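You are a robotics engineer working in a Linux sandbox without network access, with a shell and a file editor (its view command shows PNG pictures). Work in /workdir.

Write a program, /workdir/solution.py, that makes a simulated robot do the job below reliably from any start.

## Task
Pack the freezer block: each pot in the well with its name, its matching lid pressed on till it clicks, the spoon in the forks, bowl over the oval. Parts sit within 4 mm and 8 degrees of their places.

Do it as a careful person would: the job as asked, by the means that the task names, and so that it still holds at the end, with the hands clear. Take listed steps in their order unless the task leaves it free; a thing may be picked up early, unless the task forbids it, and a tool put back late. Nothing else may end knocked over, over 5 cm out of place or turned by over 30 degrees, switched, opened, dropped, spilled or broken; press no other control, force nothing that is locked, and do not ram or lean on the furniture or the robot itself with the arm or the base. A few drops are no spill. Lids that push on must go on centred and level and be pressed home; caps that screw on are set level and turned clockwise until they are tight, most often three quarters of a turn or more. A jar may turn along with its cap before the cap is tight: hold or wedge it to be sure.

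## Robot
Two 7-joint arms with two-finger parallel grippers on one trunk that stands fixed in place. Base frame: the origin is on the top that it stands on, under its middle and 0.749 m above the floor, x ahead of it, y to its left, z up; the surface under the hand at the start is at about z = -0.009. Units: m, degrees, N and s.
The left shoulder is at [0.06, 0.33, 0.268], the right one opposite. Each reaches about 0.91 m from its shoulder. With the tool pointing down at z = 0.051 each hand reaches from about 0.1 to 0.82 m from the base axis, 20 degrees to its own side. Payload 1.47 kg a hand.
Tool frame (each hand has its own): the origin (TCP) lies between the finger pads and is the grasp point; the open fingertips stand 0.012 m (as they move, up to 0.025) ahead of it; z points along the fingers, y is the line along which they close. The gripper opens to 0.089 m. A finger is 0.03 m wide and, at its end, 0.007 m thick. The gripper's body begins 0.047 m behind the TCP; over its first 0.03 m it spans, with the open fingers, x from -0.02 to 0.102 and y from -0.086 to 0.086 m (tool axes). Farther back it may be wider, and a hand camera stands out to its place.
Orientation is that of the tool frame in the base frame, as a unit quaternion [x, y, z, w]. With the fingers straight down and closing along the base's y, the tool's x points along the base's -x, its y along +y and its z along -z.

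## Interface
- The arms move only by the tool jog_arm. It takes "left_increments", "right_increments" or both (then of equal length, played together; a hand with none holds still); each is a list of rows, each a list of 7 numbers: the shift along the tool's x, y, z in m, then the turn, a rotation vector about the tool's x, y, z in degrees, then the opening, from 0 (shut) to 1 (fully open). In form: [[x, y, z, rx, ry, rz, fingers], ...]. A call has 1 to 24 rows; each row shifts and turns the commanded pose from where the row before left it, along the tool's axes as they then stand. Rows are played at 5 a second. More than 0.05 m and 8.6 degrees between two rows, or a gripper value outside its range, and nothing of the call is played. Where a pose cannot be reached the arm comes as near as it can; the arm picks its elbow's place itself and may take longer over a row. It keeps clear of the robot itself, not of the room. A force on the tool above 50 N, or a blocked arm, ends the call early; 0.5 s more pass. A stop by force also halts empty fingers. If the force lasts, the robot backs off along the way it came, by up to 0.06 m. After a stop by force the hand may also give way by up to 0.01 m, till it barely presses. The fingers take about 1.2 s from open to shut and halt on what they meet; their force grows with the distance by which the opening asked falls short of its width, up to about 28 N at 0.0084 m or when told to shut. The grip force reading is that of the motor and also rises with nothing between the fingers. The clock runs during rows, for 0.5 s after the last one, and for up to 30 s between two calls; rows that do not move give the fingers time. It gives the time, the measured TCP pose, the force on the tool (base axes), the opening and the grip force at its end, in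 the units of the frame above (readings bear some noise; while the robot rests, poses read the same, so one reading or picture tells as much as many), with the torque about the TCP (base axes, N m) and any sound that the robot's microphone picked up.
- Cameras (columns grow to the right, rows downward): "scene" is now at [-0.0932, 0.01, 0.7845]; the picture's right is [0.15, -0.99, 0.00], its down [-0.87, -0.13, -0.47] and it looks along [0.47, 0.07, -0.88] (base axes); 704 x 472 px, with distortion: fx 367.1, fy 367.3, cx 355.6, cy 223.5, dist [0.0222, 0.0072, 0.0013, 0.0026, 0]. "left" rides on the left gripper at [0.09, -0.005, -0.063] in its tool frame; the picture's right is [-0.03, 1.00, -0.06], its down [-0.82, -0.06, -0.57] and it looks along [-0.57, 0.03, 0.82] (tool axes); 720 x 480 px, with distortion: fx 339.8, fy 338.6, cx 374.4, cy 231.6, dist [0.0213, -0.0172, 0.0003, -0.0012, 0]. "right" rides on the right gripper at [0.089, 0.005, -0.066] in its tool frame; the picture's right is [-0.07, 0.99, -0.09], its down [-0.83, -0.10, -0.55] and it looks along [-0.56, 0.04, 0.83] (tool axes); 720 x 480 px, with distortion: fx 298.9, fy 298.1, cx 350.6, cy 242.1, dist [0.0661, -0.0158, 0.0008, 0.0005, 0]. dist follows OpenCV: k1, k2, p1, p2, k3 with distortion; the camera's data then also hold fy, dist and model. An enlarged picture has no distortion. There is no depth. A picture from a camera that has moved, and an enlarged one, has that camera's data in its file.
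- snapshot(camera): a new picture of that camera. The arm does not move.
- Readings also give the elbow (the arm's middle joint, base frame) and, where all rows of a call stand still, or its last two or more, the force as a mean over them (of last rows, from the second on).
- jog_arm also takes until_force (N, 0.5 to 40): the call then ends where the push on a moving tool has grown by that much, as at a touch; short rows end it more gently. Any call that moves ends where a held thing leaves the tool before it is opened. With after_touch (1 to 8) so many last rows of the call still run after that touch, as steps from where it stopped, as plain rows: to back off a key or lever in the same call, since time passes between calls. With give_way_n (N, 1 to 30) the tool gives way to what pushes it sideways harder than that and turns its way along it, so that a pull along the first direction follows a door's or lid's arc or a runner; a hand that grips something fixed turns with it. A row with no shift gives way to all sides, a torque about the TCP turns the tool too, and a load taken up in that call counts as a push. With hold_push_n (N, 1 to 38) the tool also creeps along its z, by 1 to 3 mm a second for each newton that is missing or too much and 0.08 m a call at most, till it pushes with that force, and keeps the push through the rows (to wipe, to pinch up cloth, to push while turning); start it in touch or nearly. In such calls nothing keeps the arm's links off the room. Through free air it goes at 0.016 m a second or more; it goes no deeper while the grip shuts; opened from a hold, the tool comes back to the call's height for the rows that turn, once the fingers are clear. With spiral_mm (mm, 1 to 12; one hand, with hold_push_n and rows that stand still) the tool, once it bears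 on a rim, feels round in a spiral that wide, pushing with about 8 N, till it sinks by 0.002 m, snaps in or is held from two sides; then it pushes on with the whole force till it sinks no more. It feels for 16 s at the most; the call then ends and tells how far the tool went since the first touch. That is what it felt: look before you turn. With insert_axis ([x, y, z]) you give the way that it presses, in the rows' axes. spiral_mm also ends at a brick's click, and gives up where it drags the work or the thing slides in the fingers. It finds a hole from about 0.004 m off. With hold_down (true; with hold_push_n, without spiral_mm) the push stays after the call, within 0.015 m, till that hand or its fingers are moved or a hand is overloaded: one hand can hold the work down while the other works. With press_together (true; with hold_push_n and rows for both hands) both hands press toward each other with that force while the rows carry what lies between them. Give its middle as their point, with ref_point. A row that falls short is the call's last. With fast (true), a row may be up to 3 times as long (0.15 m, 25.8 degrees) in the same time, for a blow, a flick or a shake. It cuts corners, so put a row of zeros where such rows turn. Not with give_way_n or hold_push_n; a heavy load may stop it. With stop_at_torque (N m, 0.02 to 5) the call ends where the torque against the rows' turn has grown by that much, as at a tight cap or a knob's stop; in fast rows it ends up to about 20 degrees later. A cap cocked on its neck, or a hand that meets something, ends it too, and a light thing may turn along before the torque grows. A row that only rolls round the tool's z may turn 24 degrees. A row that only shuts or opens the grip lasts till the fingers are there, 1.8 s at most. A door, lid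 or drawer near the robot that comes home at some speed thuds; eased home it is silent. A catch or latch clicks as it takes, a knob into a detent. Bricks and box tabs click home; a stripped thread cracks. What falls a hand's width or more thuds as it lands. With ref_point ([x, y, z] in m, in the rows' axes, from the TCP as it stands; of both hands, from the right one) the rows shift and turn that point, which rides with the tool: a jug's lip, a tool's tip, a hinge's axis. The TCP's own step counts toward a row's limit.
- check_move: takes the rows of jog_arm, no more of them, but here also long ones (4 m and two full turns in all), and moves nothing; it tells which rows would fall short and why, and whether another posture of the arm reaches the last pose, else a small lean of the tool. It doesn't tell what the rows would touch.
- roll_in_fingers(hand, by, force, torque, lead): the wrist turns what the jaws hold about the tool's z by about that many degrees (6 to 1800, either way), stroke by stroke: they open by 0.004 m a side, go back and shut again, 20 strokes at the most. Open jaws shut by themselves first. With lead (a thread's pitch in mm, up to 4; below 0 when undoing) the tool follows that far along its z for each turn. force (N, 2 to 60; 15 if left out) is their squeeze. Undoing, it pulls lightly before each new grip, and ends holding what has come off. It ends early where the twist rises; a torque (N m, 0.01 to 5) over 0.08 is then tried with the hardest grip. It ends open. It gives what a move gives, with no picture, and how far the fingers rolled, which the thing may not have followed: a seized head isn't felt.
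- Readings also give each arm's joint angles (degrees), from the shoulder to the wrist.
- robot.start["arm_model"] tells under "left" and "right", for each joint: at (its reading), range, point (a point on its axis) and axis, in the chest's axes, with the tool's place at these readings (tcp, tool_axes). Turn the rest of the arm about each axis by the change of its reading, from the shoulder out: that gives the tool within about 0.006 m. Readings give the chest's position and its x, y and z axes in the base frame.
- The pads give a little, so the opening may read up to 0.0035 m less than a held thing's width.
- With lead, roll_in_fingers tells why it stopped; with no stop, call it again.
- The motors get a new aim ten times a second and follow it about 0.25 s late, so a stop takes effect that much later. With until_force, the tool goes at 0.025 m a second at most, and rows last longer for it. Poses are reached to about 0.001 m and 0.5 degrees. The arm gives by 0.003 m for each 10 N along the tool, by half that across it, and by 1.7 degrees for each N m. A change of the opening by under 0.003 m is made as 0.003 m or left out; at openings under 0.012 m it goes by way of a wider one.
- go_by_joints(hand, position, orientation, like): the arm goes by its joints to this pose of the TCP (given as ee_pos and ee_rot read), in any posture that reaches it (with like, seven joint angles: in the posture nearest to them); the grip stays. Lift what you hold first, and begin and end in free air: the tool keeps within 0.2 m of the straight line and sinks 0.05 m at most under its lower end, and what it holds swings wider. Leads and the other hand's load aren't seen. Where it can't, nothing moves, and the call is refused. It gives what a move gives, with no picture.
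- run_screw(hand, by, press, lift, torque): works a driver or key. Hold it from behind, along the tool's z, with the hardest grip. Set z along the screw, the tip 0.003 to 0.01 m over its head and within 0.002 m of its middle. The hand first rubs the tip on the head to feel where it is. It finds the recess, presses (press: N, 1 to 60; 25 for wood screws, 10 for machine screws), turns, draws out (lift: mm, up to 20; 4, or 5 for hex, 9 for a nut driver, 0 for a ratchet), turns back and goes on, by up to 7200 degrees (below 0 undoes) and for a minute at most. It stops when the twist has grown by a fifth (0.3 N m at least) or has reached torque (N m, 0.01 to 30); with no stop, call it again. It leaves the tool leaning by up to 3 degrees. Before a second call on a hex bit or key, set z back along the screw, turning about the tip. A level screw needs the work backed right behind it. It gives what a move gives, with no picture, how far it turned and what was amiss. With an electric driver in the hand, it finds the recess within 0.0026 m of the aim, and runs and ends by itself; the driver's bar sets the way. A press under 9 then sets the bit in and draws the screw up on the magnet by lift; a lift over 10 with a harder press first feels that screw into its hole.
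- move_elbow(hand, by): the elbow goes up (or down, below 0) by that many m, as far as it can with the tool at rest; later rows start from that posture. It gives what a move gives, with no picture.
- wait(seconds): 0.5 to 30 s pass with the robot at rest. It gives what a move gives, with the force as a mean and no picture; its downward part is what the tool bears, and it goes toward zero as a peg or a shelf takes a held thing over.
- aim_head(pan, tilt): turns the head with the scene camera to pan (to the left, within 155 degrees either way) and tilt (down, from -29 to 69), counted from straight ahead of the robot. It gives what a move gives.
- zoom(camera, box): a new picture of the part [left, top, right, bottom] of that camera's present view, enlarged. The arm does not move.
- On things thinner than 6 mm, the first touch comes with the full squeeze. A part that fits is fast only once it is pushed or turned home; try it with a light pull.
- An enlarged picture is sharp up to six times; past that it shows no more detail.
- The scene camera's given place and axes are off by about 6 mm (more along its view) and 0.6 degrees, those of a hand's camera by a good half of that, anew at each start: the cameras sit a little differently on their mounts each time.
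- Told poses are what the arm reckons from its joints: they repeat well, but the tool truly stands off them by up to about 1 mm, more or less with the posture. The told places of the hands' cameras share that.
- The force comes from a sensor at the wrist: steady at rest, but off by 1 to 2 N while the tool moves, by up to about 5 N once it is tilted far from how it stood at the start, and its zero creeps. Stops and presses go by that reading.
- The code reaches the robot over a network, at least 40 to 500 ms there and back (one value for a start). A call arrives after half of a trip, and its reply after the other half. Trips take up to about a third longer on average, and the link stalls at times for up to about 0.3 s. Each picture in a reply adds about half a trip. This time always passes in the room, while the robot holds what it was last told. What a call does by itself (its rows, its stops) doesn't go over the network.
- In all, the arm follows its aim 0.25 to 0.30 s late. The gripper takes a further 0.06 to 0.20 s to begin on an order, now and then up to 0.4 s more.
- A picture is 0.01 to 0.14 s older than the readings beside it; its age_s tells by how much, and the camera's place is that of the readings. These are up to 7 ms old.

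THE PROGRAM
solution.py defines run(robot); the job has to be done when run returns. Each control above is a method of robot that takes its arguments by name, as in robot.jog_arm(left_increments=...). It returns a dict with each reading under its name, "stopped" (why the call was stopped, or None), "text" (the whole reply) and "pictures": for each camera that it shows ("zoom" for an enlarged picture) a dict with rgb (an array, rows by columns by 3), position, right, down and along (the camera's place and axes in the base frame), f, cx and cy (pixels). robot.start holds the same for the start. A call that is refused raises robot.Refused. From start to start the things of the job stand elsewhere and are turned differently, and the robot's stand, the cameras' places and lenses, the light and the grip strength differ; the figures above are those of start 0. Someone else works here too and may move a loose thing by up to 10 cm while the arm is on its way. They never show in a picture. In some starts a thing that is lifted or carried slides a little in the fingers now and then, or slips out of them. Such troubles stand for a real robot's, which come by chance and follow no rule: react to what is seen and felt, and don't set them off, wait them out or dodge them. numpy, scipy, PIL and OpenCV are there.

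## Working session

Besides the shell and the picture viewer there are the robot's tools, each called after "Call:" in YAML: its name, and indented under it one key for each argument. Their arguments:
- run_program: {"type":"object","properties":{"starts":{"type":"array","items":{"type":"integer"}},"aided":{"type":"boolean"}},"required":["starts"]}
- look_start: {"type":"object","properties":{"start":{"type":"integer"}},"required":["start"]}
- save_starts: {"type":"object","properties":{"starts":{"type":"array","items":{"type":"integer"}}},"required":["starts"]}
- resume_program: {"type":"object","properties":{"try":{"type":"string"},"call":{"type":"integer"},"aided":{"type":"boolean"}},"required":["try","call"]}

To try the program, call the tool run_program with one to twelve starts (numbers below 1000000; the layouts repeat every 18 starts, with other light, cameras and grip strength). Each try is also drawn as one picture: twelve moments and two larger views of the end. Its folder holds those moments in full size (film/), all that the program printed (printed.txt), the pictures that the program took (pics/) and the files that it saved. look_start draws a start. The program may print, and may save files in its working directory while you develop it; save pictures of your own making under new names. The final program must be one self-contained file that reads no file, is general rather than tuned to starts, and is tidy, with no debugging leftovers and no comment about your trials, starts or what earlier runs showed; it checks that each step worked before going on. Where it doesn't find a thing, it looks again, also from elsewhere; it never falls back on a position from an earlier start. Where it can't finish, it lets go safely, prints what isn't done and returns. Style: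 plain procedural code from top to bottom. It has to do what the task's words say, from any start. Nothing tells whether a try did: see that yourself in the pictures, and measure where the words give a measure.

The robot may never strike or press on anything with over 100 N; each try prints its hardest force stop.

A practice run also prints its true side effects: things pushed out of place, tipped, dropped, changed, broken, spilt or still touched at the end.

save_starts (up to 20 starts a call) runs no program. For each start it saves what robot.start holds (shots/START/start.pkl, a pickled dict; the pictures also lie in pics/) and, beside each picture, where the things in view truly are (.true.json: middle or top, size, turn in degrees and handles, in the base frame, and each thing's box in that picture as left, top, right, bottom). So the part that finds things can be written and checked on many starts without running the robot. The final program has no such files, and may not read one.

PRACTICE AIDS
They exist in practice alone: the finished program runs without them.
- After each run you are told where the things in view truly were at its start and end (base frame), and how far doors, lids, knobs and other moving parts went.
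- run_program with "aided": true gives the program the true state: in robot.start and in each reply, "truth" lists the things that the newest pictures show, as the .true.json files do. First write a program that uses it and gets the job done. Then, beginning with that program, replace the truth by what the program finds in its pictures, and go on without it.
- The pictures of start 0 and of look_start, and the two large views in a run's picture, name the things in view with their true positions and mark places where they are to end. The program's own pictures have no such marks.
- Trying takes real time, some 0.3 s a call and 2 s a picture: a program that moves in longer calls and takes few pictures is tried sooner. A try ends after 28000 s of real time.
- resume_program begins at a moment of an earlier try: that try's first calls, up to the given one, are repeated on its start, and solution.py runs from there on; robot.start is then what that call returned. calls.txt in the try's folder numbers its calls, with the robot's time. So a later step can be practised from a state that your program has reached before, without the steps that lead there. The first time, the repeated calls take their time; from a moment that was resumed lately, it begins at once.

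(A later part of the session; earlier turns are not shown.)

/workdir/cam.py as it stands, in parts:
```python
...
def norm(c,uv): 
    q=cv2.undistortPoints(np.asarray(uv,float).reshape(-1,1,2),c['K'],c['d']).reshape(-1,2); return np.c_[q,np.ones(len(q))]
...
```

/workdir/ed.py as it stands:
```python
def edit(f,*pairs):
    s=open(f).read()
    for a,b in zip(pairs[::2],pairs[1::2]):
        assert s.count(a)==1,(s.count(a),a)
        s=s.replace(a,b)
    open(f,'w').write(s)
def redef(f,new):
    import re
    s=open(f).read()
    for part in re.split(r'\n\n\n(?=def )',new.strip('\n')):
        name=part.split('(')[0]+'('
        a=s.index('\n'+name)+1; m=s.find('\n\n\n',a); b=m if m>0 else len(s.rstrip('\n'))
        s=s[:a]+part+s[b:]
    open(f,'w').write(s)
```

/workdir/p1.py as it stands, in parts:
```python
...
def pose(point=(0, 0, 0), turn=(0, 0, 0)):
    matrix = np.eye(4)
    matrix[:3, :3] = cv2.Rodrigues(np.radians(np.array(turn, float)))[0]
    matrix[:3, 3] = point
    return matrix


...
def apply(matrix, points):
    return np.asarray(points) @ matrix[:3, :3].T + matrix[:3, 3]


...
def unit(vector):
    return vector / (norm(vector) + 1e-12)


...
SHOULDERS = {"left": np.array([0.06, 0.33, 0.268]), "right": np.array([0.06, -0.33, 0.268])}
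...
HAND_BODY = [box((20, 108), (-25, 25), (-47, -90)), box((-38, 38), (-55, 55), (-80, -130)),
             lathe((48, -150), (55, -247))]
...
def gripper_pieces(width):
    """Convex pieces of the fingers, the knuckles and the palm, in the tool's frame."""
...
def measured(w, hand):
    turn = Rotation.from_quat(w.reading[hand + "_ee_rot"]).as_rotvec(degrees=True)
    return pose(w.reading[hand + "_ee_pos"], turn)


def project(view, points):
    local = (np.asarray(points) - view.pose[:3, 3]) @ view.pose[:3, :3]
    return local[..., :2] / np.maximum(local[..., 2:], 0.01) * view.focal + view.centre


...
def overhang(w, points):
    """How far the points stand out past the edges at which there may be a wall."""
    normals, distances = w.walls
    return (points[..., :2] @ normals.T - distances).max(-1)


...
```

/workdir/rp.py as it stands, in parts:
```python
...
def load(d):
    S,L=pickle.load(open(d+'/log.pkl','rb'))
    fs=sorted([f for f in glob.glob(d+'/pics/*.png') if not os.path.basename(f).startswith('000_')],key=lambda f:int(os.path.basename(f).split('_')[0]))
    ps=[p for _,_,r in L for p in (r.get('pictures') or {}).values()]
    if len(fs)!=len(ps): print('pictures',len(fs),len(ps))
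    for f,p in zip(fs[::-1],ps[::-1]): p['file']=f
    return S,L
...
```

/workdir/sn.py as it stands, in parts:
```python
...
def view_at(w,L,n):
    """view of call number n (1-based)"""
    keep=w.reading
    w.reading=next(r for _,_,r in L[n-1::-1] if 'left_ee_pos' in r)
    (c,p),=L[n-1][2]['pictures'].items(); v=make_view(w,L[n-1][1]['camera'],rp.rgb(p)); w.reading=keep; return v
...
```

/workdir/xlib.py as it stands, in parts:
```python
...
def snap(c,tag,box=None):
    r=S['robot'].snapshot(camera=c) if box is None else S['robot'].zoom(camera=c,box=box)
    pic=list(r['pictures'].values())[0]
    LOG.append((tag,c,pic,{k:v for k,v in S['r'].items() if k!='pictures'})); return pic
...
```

View /workdir/o.png

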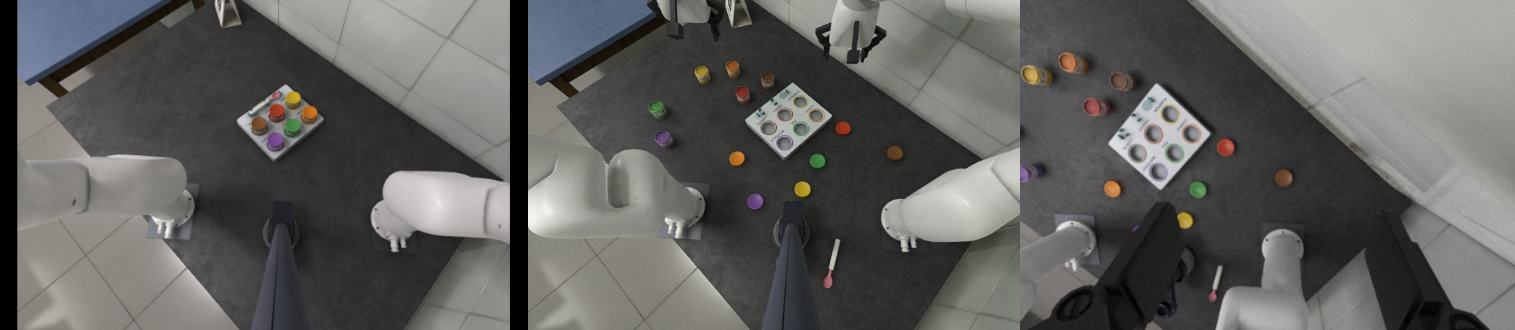

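```bash
cd /workdir && export OMP_NUM_THREADS=1 OPENBLAS_NUM_THREADS=1; cat > t12.py <<'EOF'
from sn import *
import glob,sys
def tool_at(S,hand,joints):
    m=S['arm_model'][hand]; tool=pose(m['tcp']); tool[:3,:3]=np.array(m['tool_axes']).T
    for j,a in list(zip(m['joints'],joints))[::-1]: tool=pose(j['point'],np.array(j['axis'])*(a-j['at']))@pose(-np.array(j['point']))@tool
    return pose(S['chest position'])@tool
body=np.vstack(HAND_BODY+gripper_pieces(.0887))
for d in sorted(sum((glob.glob('runs/'+a+'*') for a in sys.argv[1:]),[])):
    S,L=pickle.load(open(d+'/log.pkl','rb')); w=SimpleNamespace(**pickle.loads(zlib.decompress(pickle.load(open(d+'/snap.pkl','rb'))[0][2]))[0]); prev=S; R=[]
    for n,(nm,k,r) in enumerate(L):
        if nm in('go_by_joints','jog_arm'):
            h=k.get('hand') or ('left' if 'left_increments' in k else 'right'); J=np.linspace(prev[h+'_joint angles'],k['like'] if r['stopped'] and 'like' in k else r[h+'_joint angles'],11 if 'like' in k else 2)
            o=[overhang(w,apply(tool_at(S,h,j),body)).max() for j in J]; R.append((round(max(o),3).item(),n+1,nm[0],round(max(o[0],o[-1]),3).item()))
            if r['stopped'] and 'like' in k: print('  stop',np.array(o)*1e3)
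        if 'left_ee_pos' in r: prev=r
    print(d[5:],sorted(R)[::-1][:3])
EOF
python3 t12.py 028 023; python3 -c "
import pickle; S,L=pickle.load(open('runs/028_start47/log.pkl','rb')); m=S['arm_model']['left']; print({k:(v if k!='joints' else v[:1]) for k,v in m.items()})"
```

```text
{'at': [71.29, -31.71, -48.26, 122.63, -23.42, 80.67, -148.26], 'range': [[-175.0, 175.0], [-116.0, 118.0], [-175.0, 175.0], [-3.0, 181.0], [-175.0, 175.0], [-95.0, 178.0], [-175.0, 175.0]], 'point': [[0.06, 0.33, 0.0], [0.06, 0.33, 0.0], [0.0106, 0.4758, 0.2493], [0.0572, 0.4603, 0.2677], [0.3708, 0.3027, 0.2816], [0.3708, 0.3027, 0.2816], [0.4352, 0.2628, 0.1845]], 'axis': [[0.0, 0.0, -1.0], [0.9472, 0.3208, 0.0], [0.1686, -0.4978, -0.8508], [0.4269, 0.8148, -0.3922], [-0.8391, 0.5186, 0.164], [0.5257, 0.8506, 0.0], [0.0017, -0.001, 1.0]], 'slides': [False, False, False, False, False, False, False], 'tcp': [0.435, 0.263, 0.0347], 'tool_axes': [[-1.0, -0.0005, 0.0017], [-0.0005, 1.0, 0.001], [-0.0017, 0.001, -1.0]]}Traceback (most recent call last):
  File "/workdir/t12.py", line 13, in <module>
    o=[overhang(w,apply(tool_at(S,h,j),body)).max() for j in J]; R.append((round(max(o),3).item(),n+1,nm[0],round(max(o[0],o[-1]),3).item()))
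                        ~~~~~~~^^^^^^^
  File "/workdir/t12.py", line 5, in tool_at
    for j,a in list(zip(m['joints'],joints))[::-1]: tool=pose(j['point'],np.array(j['axis'])*(a-j['at']))@pose(-np.array(j['point']))@tool
                        ~^^^^^^^^^^
KeyError: 'joints'
```

```bash
cd /workdir && export OMP_NUM_THREADS=1 OPENBLAS_NUM_THREADS=1; python3 - <<'EOF'
from ed import *
edit('t12.py',"for j,a in list(zip(m['joints'],joints))[::-1]: tool=pose(j['point'],np.array(j['axis'])*(a-j['at']))@pose(-np.array(j['point']))@tool","for p,x,a in list(zip(m['point'],m['axis'],joints-np.array(m['at'])))[::-1]: tool=pose(p,np.array(x)*a)@pose(-np.array(p))@tool")
EOF
python3 t12.py 028 023
```

```text
023_start19 [(-0.057, 325, 'g', -0.069), (-0.066, 334, 'j', -0.066), (-0.066, 331, 'j', -0.066)]
023_start21 [(0.01, 537, 'g', -0.011), (0.01, 460, 'g', -0.011), (0.009, 228, 'g', -0.012)]
023_start22 [(-0.005, 411, 'j', -0.005), (-0.005, 410, 'j', -0.005), (-0.006, 414, 'g', -0.006)]
023_start25 [(-0.05, 209, 'g', -0.05), (-0.05, 165, 'g', -0.05), (-0.05, 89, 'g', -0.05)]
023_start30 [(-0.086, 77, 'g', -0.103), (-0.088, 328, 'j', -0.088), (-0.088, 325, 'g', -0.088)]
023_start31 [(0.014, 86, 'g', -0.026), (-0.026, 85, 'g', -0.026), (-0.042, 478, 'j', -0.042)]
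023_start32 [(-0.074, 78, 'j', -0.074), (-0.074, 75, 'g', -0.074), (-0.076, 84, 'j', -0.076)]
023_start33 [(-0.058, 65, 'g', -0.058), (-0.058, 63, 'g', -0.058), (-0.086, 352, 'g', -0.194)]
023_start34 [(-0.052, 186, 'g', -0.054), (-0.054, 195, 'j', -0.054), (-0.054, 192, 'j', -0.054)]
023_start35 [(-0.067, 193, 'j', -0.067), (-0.067, 190, 'g', -0.067), (-0.068, 269, 'j', -0.068)]
028_start36 [(0.055, 869, 'g', 0.033), (0.053, 1112, 'g', 0.032), (0.052, 1129, 'g', 0.026)]
028_start38 [(-0.014, 667, 'g', -0.063), (-0.015, 668, 'g', -0.063), (-0.07, 141, 'g', -0.072)]
028_start41 [(-0.082, 78, 'g', -0.092), (-0.084, 486, 'g', -0.098), (-0.085, 553, 'g', -0.098)]
028_start44 [(0.006, 251, 'g', 0.006), (0.006, 250, 'g', 0.006), (0.005, 604, 'g', -0.043)]
028_start45 [(0.087, 994, 'g', 0.009), (0.086, 1011, 'g', 0.009), (0.086, 936, 'g', 0.009)]
  stop [ -8.17  17.67  36.17  47.    50.02  45.73  41.33  30.19  13.57  -9.19 -37.31]
028_start47 [(0.05, 281, 'g', -0.008), (0.045, 282, 'g', 0.042), (0.035, 682, 'g', -0.009)]
```

```bash
cd /workdir && export OMP_NUM_THREADS=1 OPENBLAS_NUM_THREADS=1; cat > t9.py <<'EOF'
from sn import *
import glob
C=[]
for d in glob.glob('runs/028*')+glob.glob('runs/023*')[:5]:
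    S,L=rp.load(d); w=SimpleNamespace(**pickle.loads(zlib.decompress(pickle.load(open(d+'/snap.pkl','rb'))[0][2]))[0]); w.reading=S
    for n,(nm,k,r) in enumerate(L):
        if 'left_ee_pos' in r: w.reading=r
        if nm=='snapshot':
            (c,p),=r['pictures'].items()
            for h in SHOULDERS:
                if h==c: continue
                t=measured(w,h); ray=apply(t,(0,0,-.11))-p['position']
                if unit(ray)@p['along']>.85: C.append((abs(unit(ray)@t[:3,1])-norm(ray)/3,d,n+1,h,t,w,L))
C.sort(key=lambda c:-c[0]); ims=[]; seen=set()
for s,d,n,h,t,w,L in C:
    if d in seen or len(ims)==3: continue
    seen.add(d); L=[('',{},pickle.load(open(d+'/log.pkl','rb'))[0])]+L; v=view_at(w,L,n+1); c=apply(t,(0,0,-.11)); k=240/(.17*v.focal[0]/norm(c-v.pose[:3,3])); o=project(v,c)
    im=cv2.warpAffine(np.uint8(v.rgb.clip(0,255))[...,::-1],np.array([[k,0,240-k*o[0]],[0,k,240-k*o[1]]]),(480,480),flags=cv2.INTER_CUBIC)
    for P in HAND_BODY: cv2.polylines(im,[cv2.convexHull(np.int32((project(v,apply(t,P))-o)*k+240))],True,(0,0,255))
    ims.append(im); print(d,n,h,v.camera,unit(c-v.pose[:3,3])@t[:3,:3])
cv2.imwrite('o.png',np.hstack(ims))
EOF
python3 t9.py
```

```text
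runs/028_start45 222 right scene [0.1  0.73 0.67]
runs/028_start36 892 left scene [ 0.31 -0.72  0.62]
runs/028_start47 726 right scene [0.13 0.69 0.71]
```

View /workdir/o.png

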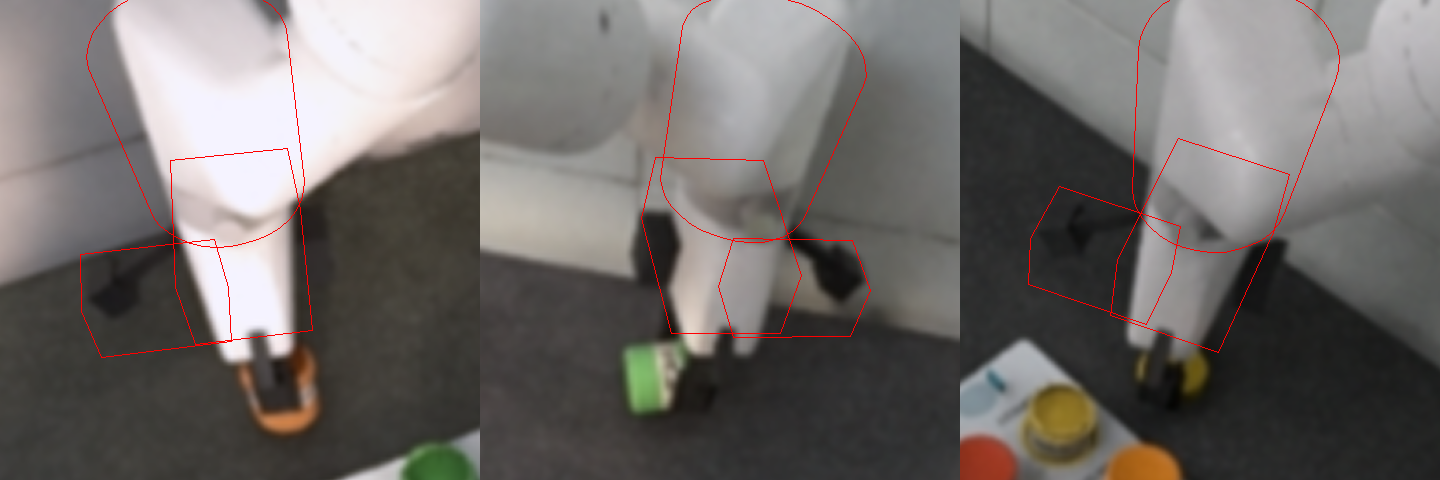

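```bash
cd /workdir && wc -l p1.py p2.py p3.py && cat mk.sh ed.py
```

```text
  699 p1.py
  435 p2.py
  469 p3.py
 1603 total
#!/bin/bash
cd /workdir; cat p1.py p2.py p3.py > prog.py; cat prog.py "$@" > solution.py
def edit(f,*pairs):
    s=open(f).read()
    for a,b in zip(pairs[::2],pairs[1::2]):
        assert s.count(a)==1,(s.count(a),a)
        s=s.replace(a,b)
    open(f,'w').write(s)
def redef(f,new):
    import re
    s=open(f).read()
    for part in re.split(r'\n\n\n(?=def )',new.strip('\n')):
        name=part.split('(')[0]+'('
        a=s.index('\n'+name)+1; m=s.find('\n\n\n',a); b=m if m>0 else len(s.rstrip('\n'))
        s=s[:a]+part+s[b:]
    open(f,'w').write(s)
```

```bash
cd /workdir && sed -n 1,330p p1.py
```

```text
"""Pack the freezer block: pots into their wells, lids pressed on, the spoon into the forks.

Poses are 4 x 4 matrices in the base frame. A tool pose has a heading (where its camera side
points) and a lean about the closing axis. Part sizes are nominal and are multiplied by the scale
that is measured on the block. `w` holds the robot and all that is known about the scene.
"""
from functools import partial
from itertools import chain, islice, product
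from types import SimpleNamespace

import cv2
import numpy as np
from numpy.linalg import inv, norm
from scipy import ndimage
from scipy.optimize import least_squares, linear_sum_assignment
from scipy.sparse import coo_matrix
from scipy.sparse.csgraph import dijkstra
from scipy.spatial.transform import Rotation

MM = 0.001


# ---------------------------------------------------------------------------------- geometry

def pose(point=(0, 0, 0), turn=(0, 0, 0)):
    matrix = np.eye(4)
    matrix[:3, :3] = cv2.Rodrigues(np.radians(np.array(turn, float)))[0]
    matrix[:3, 3] = point
    return matrix


def tool_pose(point, heading, lean=0):
    return pose(point, (0, 0, heading)) @ pose(turn=(180, 0, 0)) @ pose(turn=(0, lean, 0))


def apply(matrix, points):
    return np.asarray(points) @ matrix[:3, :3].T + matrix[:3, 3]


def raised(matrix, by):
    return pose((0, 0, by)) @ matrix


def turn_between(first, second):
    return Rotation.from_matrix(first[:3, :3].T @ second[:3, :3]).as_rotvec(degrees=True)


def gap_between(first, second):
    return norm(first[:3, 3] - second[:3, 3])


def tilt_of(matrix):
    return np.degrees(np.arccos(np.clip(matrix[2, 2], -1, 1)))


def azimuth(vector):
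    return np.degrees(np.arctan2(vector[1], vector[0]))


def direction(degrees):
    return np.stack([np.cos(np.radians(degrees)), np.sin(np.radians(degrees))], -1)


def unit(vector):
    return vector / (norm(vector) + 1e-12)


def angle_about(axis, first, second):
    return azimuth((first @ second, np.linalg.det([axis, first, second])))


def wrap(degrees):
    return (degrees + 180) % 360 - 180


def lathe(*profile):
    """Points of a round piece from (radius, height) pairs in mm."""
    circle = direction(np.arange(0, 360, 10))
    return np.vstack([np.c_[circle * r, np.full(len(circle), z)] for r, z in profile]) * MM


def box(xs, ys, zs):
    """All points with these coordinates in mm."""
    return np.array(list(product(xs, ys, zs)), float) * MM


# ------------------------------------------------------------------- the parts and the robot

FOODS = {"orange": "carrot", "green": "pea", "purple": "beetroot",
         "yellow": "pumpkin", "red": "tomato", "brown": "lentil"}
# A colour is a complex number: its angle is the hue, its length the saturation.
PRIMARIES = np.exp(2j * np.pi / 3 * np.arange(3))
COLOURS = {name: saturation * np.exp(1j * np.radians(hue)) for name, hue, saturation in (
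    ("red", 4, 0.38), ("orange", 25, 0.36), ("brown", 22, 0.21), ("yellow", 46, 0.31),
    ("green", 115, 0.22), ("purple", -88, 0.17), ("pink", -13, 0.16), ("teal", 188, 0.2))}

# A part is a list of convex pieces about its middle, each with its paint.
SHAPES = {
    "pot": [(lathe((22, -23), (23, -22), (23, -4)), "colour"),
            (lathe((23.1, -4), (23.1, 11)), "label"),
            (lathe((23, 11), (24.9, 13.5), (24.9, 15.5), (22.4, 23)), "colour")],
    "lid": [(lathe((26, -6), (26, 4.5), (25.5, 5.6), (24.5, 6)), "colour")],
    "spoon": [(lathe((7, -6.5), (10.5, -3.5), (12, 1)) * (4 / 3, 1, 1) - (54 * MM, 0, 0), "colour"),
              (box((-39, -20), (-3.3, 3.3), (-3.5, 1.5)), "colour"),
              (np.vstack([box((-20, 70), (-4, 4), (-4, 4)), box((-17, 67), (-7, 7), (-4, 4)),
                          box((-17, 67), (-4, 4), (-7, 7))]), "white")]}
GRIP_WIDTH = {"pot": 50 * MM, "lid": 52 * MM, "spoon": 14 * MM}
GRIP_POINT = {"pot": np.array([0, 0, 14.5 * MM]), "lid": np.zeros(3),
              "spoon": np.array([25, 0, 6]) * MM}
BOWL, ON_FINGERTIPS = np.array([-54 * MM, 0, 0]), pose((0, 0, 22.5 * MM))
# Tilts at which a part that is being turned over may be let go.
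PART_TURNS = {"pot": (12, 25, 90), "lid": (20, 45, 62), "spoon": (30, 120)}
# Misfits up to which an outline is clearly, or just about, that of the part.
CLEAR_FIT, LOOSE_FIT = 0.25, 0.45

# The block's frame lies on its top, in the middle of the six wells.
WELLS = box((0, -80, 80), (-41, 41), (0,))
RING_MIDDLE, RING_EDGE = 27.7 * MM, 29.45 * MM
BLOCK_HEIGHT = 24 * MM
BLOCK_TOP = box((-120, 120), (-124, 82), (0,))
FORKS = [box((-10, 0), (-117, -93), (13,)), box((50, 60), (-117, -93), (13,)),
         box((-75, -72), (-114, -96), (13,)), box((72, 75), (-114, -96), (13,))]
CRADLE = np.array([0, -105, 0]) * MM
SEAT_HEIGHT = {"pot": 7 * MM, "lid": 30.2 * MM, "spoon": 7 * MM}
SEAT_DEPTH = {"pot": 16 * MM, "lid": 6 * MM, "spoon": 13 * MM}
SEAT_SLACK = {"pot": 3 * MM, "lid": 2.5 * MM, "spoon": 3 * MM}

SHOULDERS = {"left": np.array([0.06, 0.33, 0.268]), "right": np.array([0.06, -0.33, 0.268])}
SIDE, OTHER = {"left": 1, "right": -1}, {"left": "right", "right": "left"}
UPPER_ARM, FOREARM, WRIST_OFFSET, WRIST = 0.2977, 0.3512, 0.076, np.array([0, 0, -0.247])
UPPER_ARM_CRANK, FOREARM_CRANK, ARM_RADIUS = 10.16, 12.75, 0.085
CAMERA, CAMERA_AXIS = np.array([0.09, 0, -0.064]), np.array([-0.47, 0, 0.88])
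HEAD_POLE = np.linspace((-0.01, 0, 0.1), (-0.16, 0, 0.75), 12)
HAND_BODY = [box((20, 108), (-25, 25), (-47, -90)), box((-38, 38), (-55, 55), (-80, -130)),
             lathe((48, -150), (55, -247))]
# The foot, plate and pole of the head's stand, then the plate, column and plugs of each arm.
ROBOT_FEET = [lathe((56, 70)), box((-80, 74), (-26, 26), (107,)), box((-40, 15), (-18, 18), (300,))]
ROBOT_FEET += [points + shoulder * (1, 1, 0) for shoulder in SHOULDERS.values() for points in (
    box((-95, 78), (-66, 66), (5,)), lathe((65, 20)), lathe((52, 300)),
    box((-100, 0), (-35, 35), (70,)))]

FULL_WIDTH, PRESS_WIDTH, SPREAD_WIDTH, FINGER_HALF = 0.0887, 0.014, 0.034, 0.015
PLAY, TIGHT_PLAY, SQUEEZE = 0.012, 0.005, 0.014
LEANS = (0, -10, 10, -20, 20, -27, 32, 45, 60, 70)
HOVER, HANDOVER, CARRY_GAP, TALL, OVERHANG = 0.16, 0.22, 0.014, 0.09, 0.03
ROWS = 24
MAP_CORNER, MAP_SIZE, CELL = np.array([-0.3, -0.9]), (620, 900), 2 * MM
EDGE_BINS = np.linspace(0, 1.2, 121)


def tip_length(width):
    """How far the fingertips stand ahead of the TCP; the fingers swing on 55 mm links."""
    return np.sqrt(0.055 ** 2 - (width / 2 - 0.0092) ** 2) - 0.0298


def gripper_pieces(width):
    """Convex pieces of the fingers, the knuckles and the palm, in the tool's frame."""
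    inner, tip = width / 2 / MM, tip_length(width) / MM
    finger = [np.vstack([box((-16, 16), (inner, inner + 7), (tip, tip - 42)),
                         box((-9, 9), (inner + 12.5,), (tip - 7, tip - 42))]),
              np.vstack([box((-12, 12), (inner, inner + 13), (tip - 40,)),
                         box((-12, 12), (inner * 0.6, inner * 0.75 + 50), (tip - 66, tip - 76))])]
    palm = box((-20, 20), (-48, 48), (-47, -77))
    return finger + [piece * (1, -1, 1) for piece in finger] + [palm]


def map_points(height):
    """The middles of the cells of a map of the table, at this height."""
    flat = np.moveaxis(np.indices(MAP_SIZE), 0, -1) * CELL + MAP_CORNER
    return np.dstack([flat, np.full(MAP_SIZE, height)])


def cells_of(points):
    cells = np.rint((points[:, :2] - MAP_CORNER) / CELL).astype(int)
    return tuple(np.clip(cells, 0, np.subtract(MAP_SIZE, 1)).T)


def pieces_of(w, thing, place=None):
    place = thing.pose if place is None else place
    return [apply(place, points * w.scale) for points, _ in SHAPES[thing.kind]]


def seat_of(w, thing):
    """The pose in which the thing is to end."""
    point = CRADLE if thing.kind == "spoon" else w.wells[thing.colour]
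    return w.block @ pose((point + (0, 0, SEAT_HEIGHT[thing.kind])) * w.scale)


def over_block(w, points, margin):
    offsets = apply(inv(w.block), points) / w.scale - BLOCK_TOP.mean(0)
    return (abs(offsets) < np.ptp(BLOCK_TOP, axis=0) / 2 + margin)[..., :2].all(-1)


def located(w):
    return [thing for thing in w.things if thing.pose is not None]


# ---------------------------------------------------------------------------------- pictures

def call(w, name, **arguments):
    reply = getattr(w.robot, name)(**arguments)
    if "left_ee_pos" in reply:
        w.reading = reply
    if w.current and any(sound in str(reply.get("heard")) for sound in ("snap", "click")):
        w.current.clicked = True
    w.blockages += "blocked" in str(reply.get("stopped"))
    return reply


def measured(w, hand):
    turn = Rotation.from_quat(w.reading[hand + "_ee_rot"]).as_rotvec(degrees=True)
    return pose(w.reading[hand + "_ee_pos"], turn)


def project(view, points):
    local = (np.asarray(points) - view.pose[:3, 3]) @ view.pose[:3, :3]
    return local[..., :2] / np.maximum(local[..., 2:], 0.01) * view.focal + view.centre


def back_project(view, pixels, height):
    """The points at this height that the pixels show."""
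    flat = (np.asarray(pixels) - view.centre) / view.focal
    rays = flat @ view.pose[:3, :2].T + view.pose[:3, 2]
    return view.pose[:3, 3] + rays * (height - view.pose[2, 3]) / np.minimum(rays[..., 2:], -0.01)


def sample(image, pixels, border=0):
    pixels = np.clip(pixels, -9, 9999).astype(np.float32)
    return cv2.remap(image, pixels, None, cv2.INTER_LINEAR, borderValue=border)


def fill(image, pixels, value=1.0):
    outline = cv2.convexHull(np.round(np.clip(pixels, -9999, 9999)).astype(np.int32))
    cv2.fillConvexPoly(image, outline, float(value))


def blurred(image, sigma):
    return cv2.GaussianBlur(image, (0, 0), sigma)


def grown(image, radius):
    size = 2 * int(round(radius)) + 1
    return cv2.dilate(image, cv2.getStructuringElement(cv2.MORPH_ELLIPSE, (size, size)))


def silhouette(view, pieces, margin):
    """Where the pieces show in the picture, widened by the margin."""
    image = np.zeros(view.rgb.shape[:2], np.float32)
    spread = np.vstack([np.eye(3), -np.eye(3)]) * margin
    for points in pieces:
        fill(image, project(view, (points[:, None] + spread).reshape(-1, 3)))
    return image


def chroma_of(rgb):
    return rgb @ PRIMARIES / (rgb.sum(-1) + 20)


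def median_colour(chroma):
    return np.median(chroma.real) + 1j * np.median(chroma.imag)


def resembles(chroma, tint):
    """Whether a colour has the tint's hue; glare and the cameras change its saturation a lot."""
    ratio = chroma / tint
    return (abs(chroma) > 0.09) & (abs(ratio.imag) < 0.22 * ratio.real) & (abs(ratio.real - 1) < 0.58)


def colour_cost(seen, name):
    ratio = seen / COLOURS[name] + 1e-6
    return (np.angle(ratio, deg=True) / 9) ** 2 + (np.log(abs(ratio)) / 0.25) ** 2


def make_view(w, camera, picture):
    """A white-balanced pinhole picture, with a mask of what the gripper hides."""
    axes = Rotation.from_matrix(np.array([picture[k] for k in ("right", "down", "along")]).T)
    told = pose(picture["position"], axes.as_rotvec(degrees=True))
    focal = np.array([picture["f"], picture.get("fy", picture["f"])])
    centre = np.array([picture["cx"], picture["cy"]]) - 0.5
    matrix = np.array([[focal[0], 0, centre[0]], [0, focal[1], centre[1]], [0, 0, 1]])
    distortion = np.array(picture.get("dist", np.zeros(5)), float)
    rgb = blurred(np.float32(picture["rgb"]), 0.7)
    some = rgb[::4, ::4].reshape(-1, 3)
    grey = some[(abs(chroma_of(some)) < 0.09) & (some.min(1) > 20) & (some.max(1) < 245)]
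    if len(grey):
        rgb /= np.median(grey / grey.mean(1, keepdims=True), 0)
    view = SimpleNamespace(camera=camera, told=told, pose=told @ w.mount[camera], focal=focal,
                           centre=centre, rgb=cv2.undistort(rgb, matrix, distortion))
    view.hidden = np.float32(cv2.undistort(np.ones_like(rgb[..., 0]), matrix, distortion) < 0.99)
    if camera in SHOULDERS:
        tool, pieces = measured(w, camera), gripper_pieces(w.reading[camera + "_width"])
        gripper = silhouette(view, [apply(tool, points) for points in pieces], 0.8 * MM)
        view.hidden = np.maximum(view.hidden, gripper)
    return view


def look(w, camera):
    return make_view(w, camera, call(w, "snapshot", camera=camera)["pictures"][camera])


def look_closer(w, view, point, radius):
    """An enlarged picture of what lies within the radius of a point."""
    size = np.array(view.rgb.shape[1::-1])
    share = 2 * radius * view.focal[1] / apply(inv(view.pose), point)[2] / size[1]
    half = size * np.clip(share, 1 / 6, 0.9) / 2
    middle = np.clip(project(view, point), half, size - half)
    corners = [int(value) for value in (*(middle - half), *(middle + half))]
    reply = call(w, "zoom", camera=view.camera, box=corners)
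    return make_view(w, view.camera, reply["pictures"]["zoom"])


# ------------------------------------------------------------------------- finding the block

def search_block(view, near):
    """The pose and scale at which a white top with six coloured rings best fits the picture."""
    height = BLOCK_HEIGHT if near is None else near[2, 3]
    yaws = np.arange(0, 360, 2) if near is None else azimuth(near[:, 0]) + np.arange(-6, 7, 2)
    rgb = sample(view.rgb * (1 - view.hidden[..., None]), project(view, map_points(height)))
    white = np.clip(rgb.mean(-1) / np.percentile(view.rgb, 97) / 0.6, 0, 1)
    colour = np.float32(np.clip(abs(chroma_of(rgb)) / 0.08, 0, 1))
    distance = norm(np.mgrid[-22:23, -22:23], axis=0) * CELL
    inside, ring, around = (band / band.sum() for band in (
        np.exp(-((distance - radius) / 0.003) ** 2) for radius in (0.016, RING_MIDDLE, 0.038)))
    rings = cv2.filter2D(colour, -1, ring - inside - around / 2) * cv2.filter2D(white, -1, around)
    peaks = np.argwhere(rings == ndimage.maximum_filter(rings, 15))
    peaks = peaks[np.argsort(-rings[tuple(peaks.T)])[:20]]
    border = np.vstack([box((-112, 112), (-100, -20, 60), (0,)), box((-95, 95), (-116, 75), (0,))])
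    marks = np.vstack([WELLS, border, 1.25 * border - 0.25 * border.mean(0)])
    best = (-np.inf, None, None)
    for yaw, scale in product(yaws, np.arange(0.88, 1.15, 0.02)):
```

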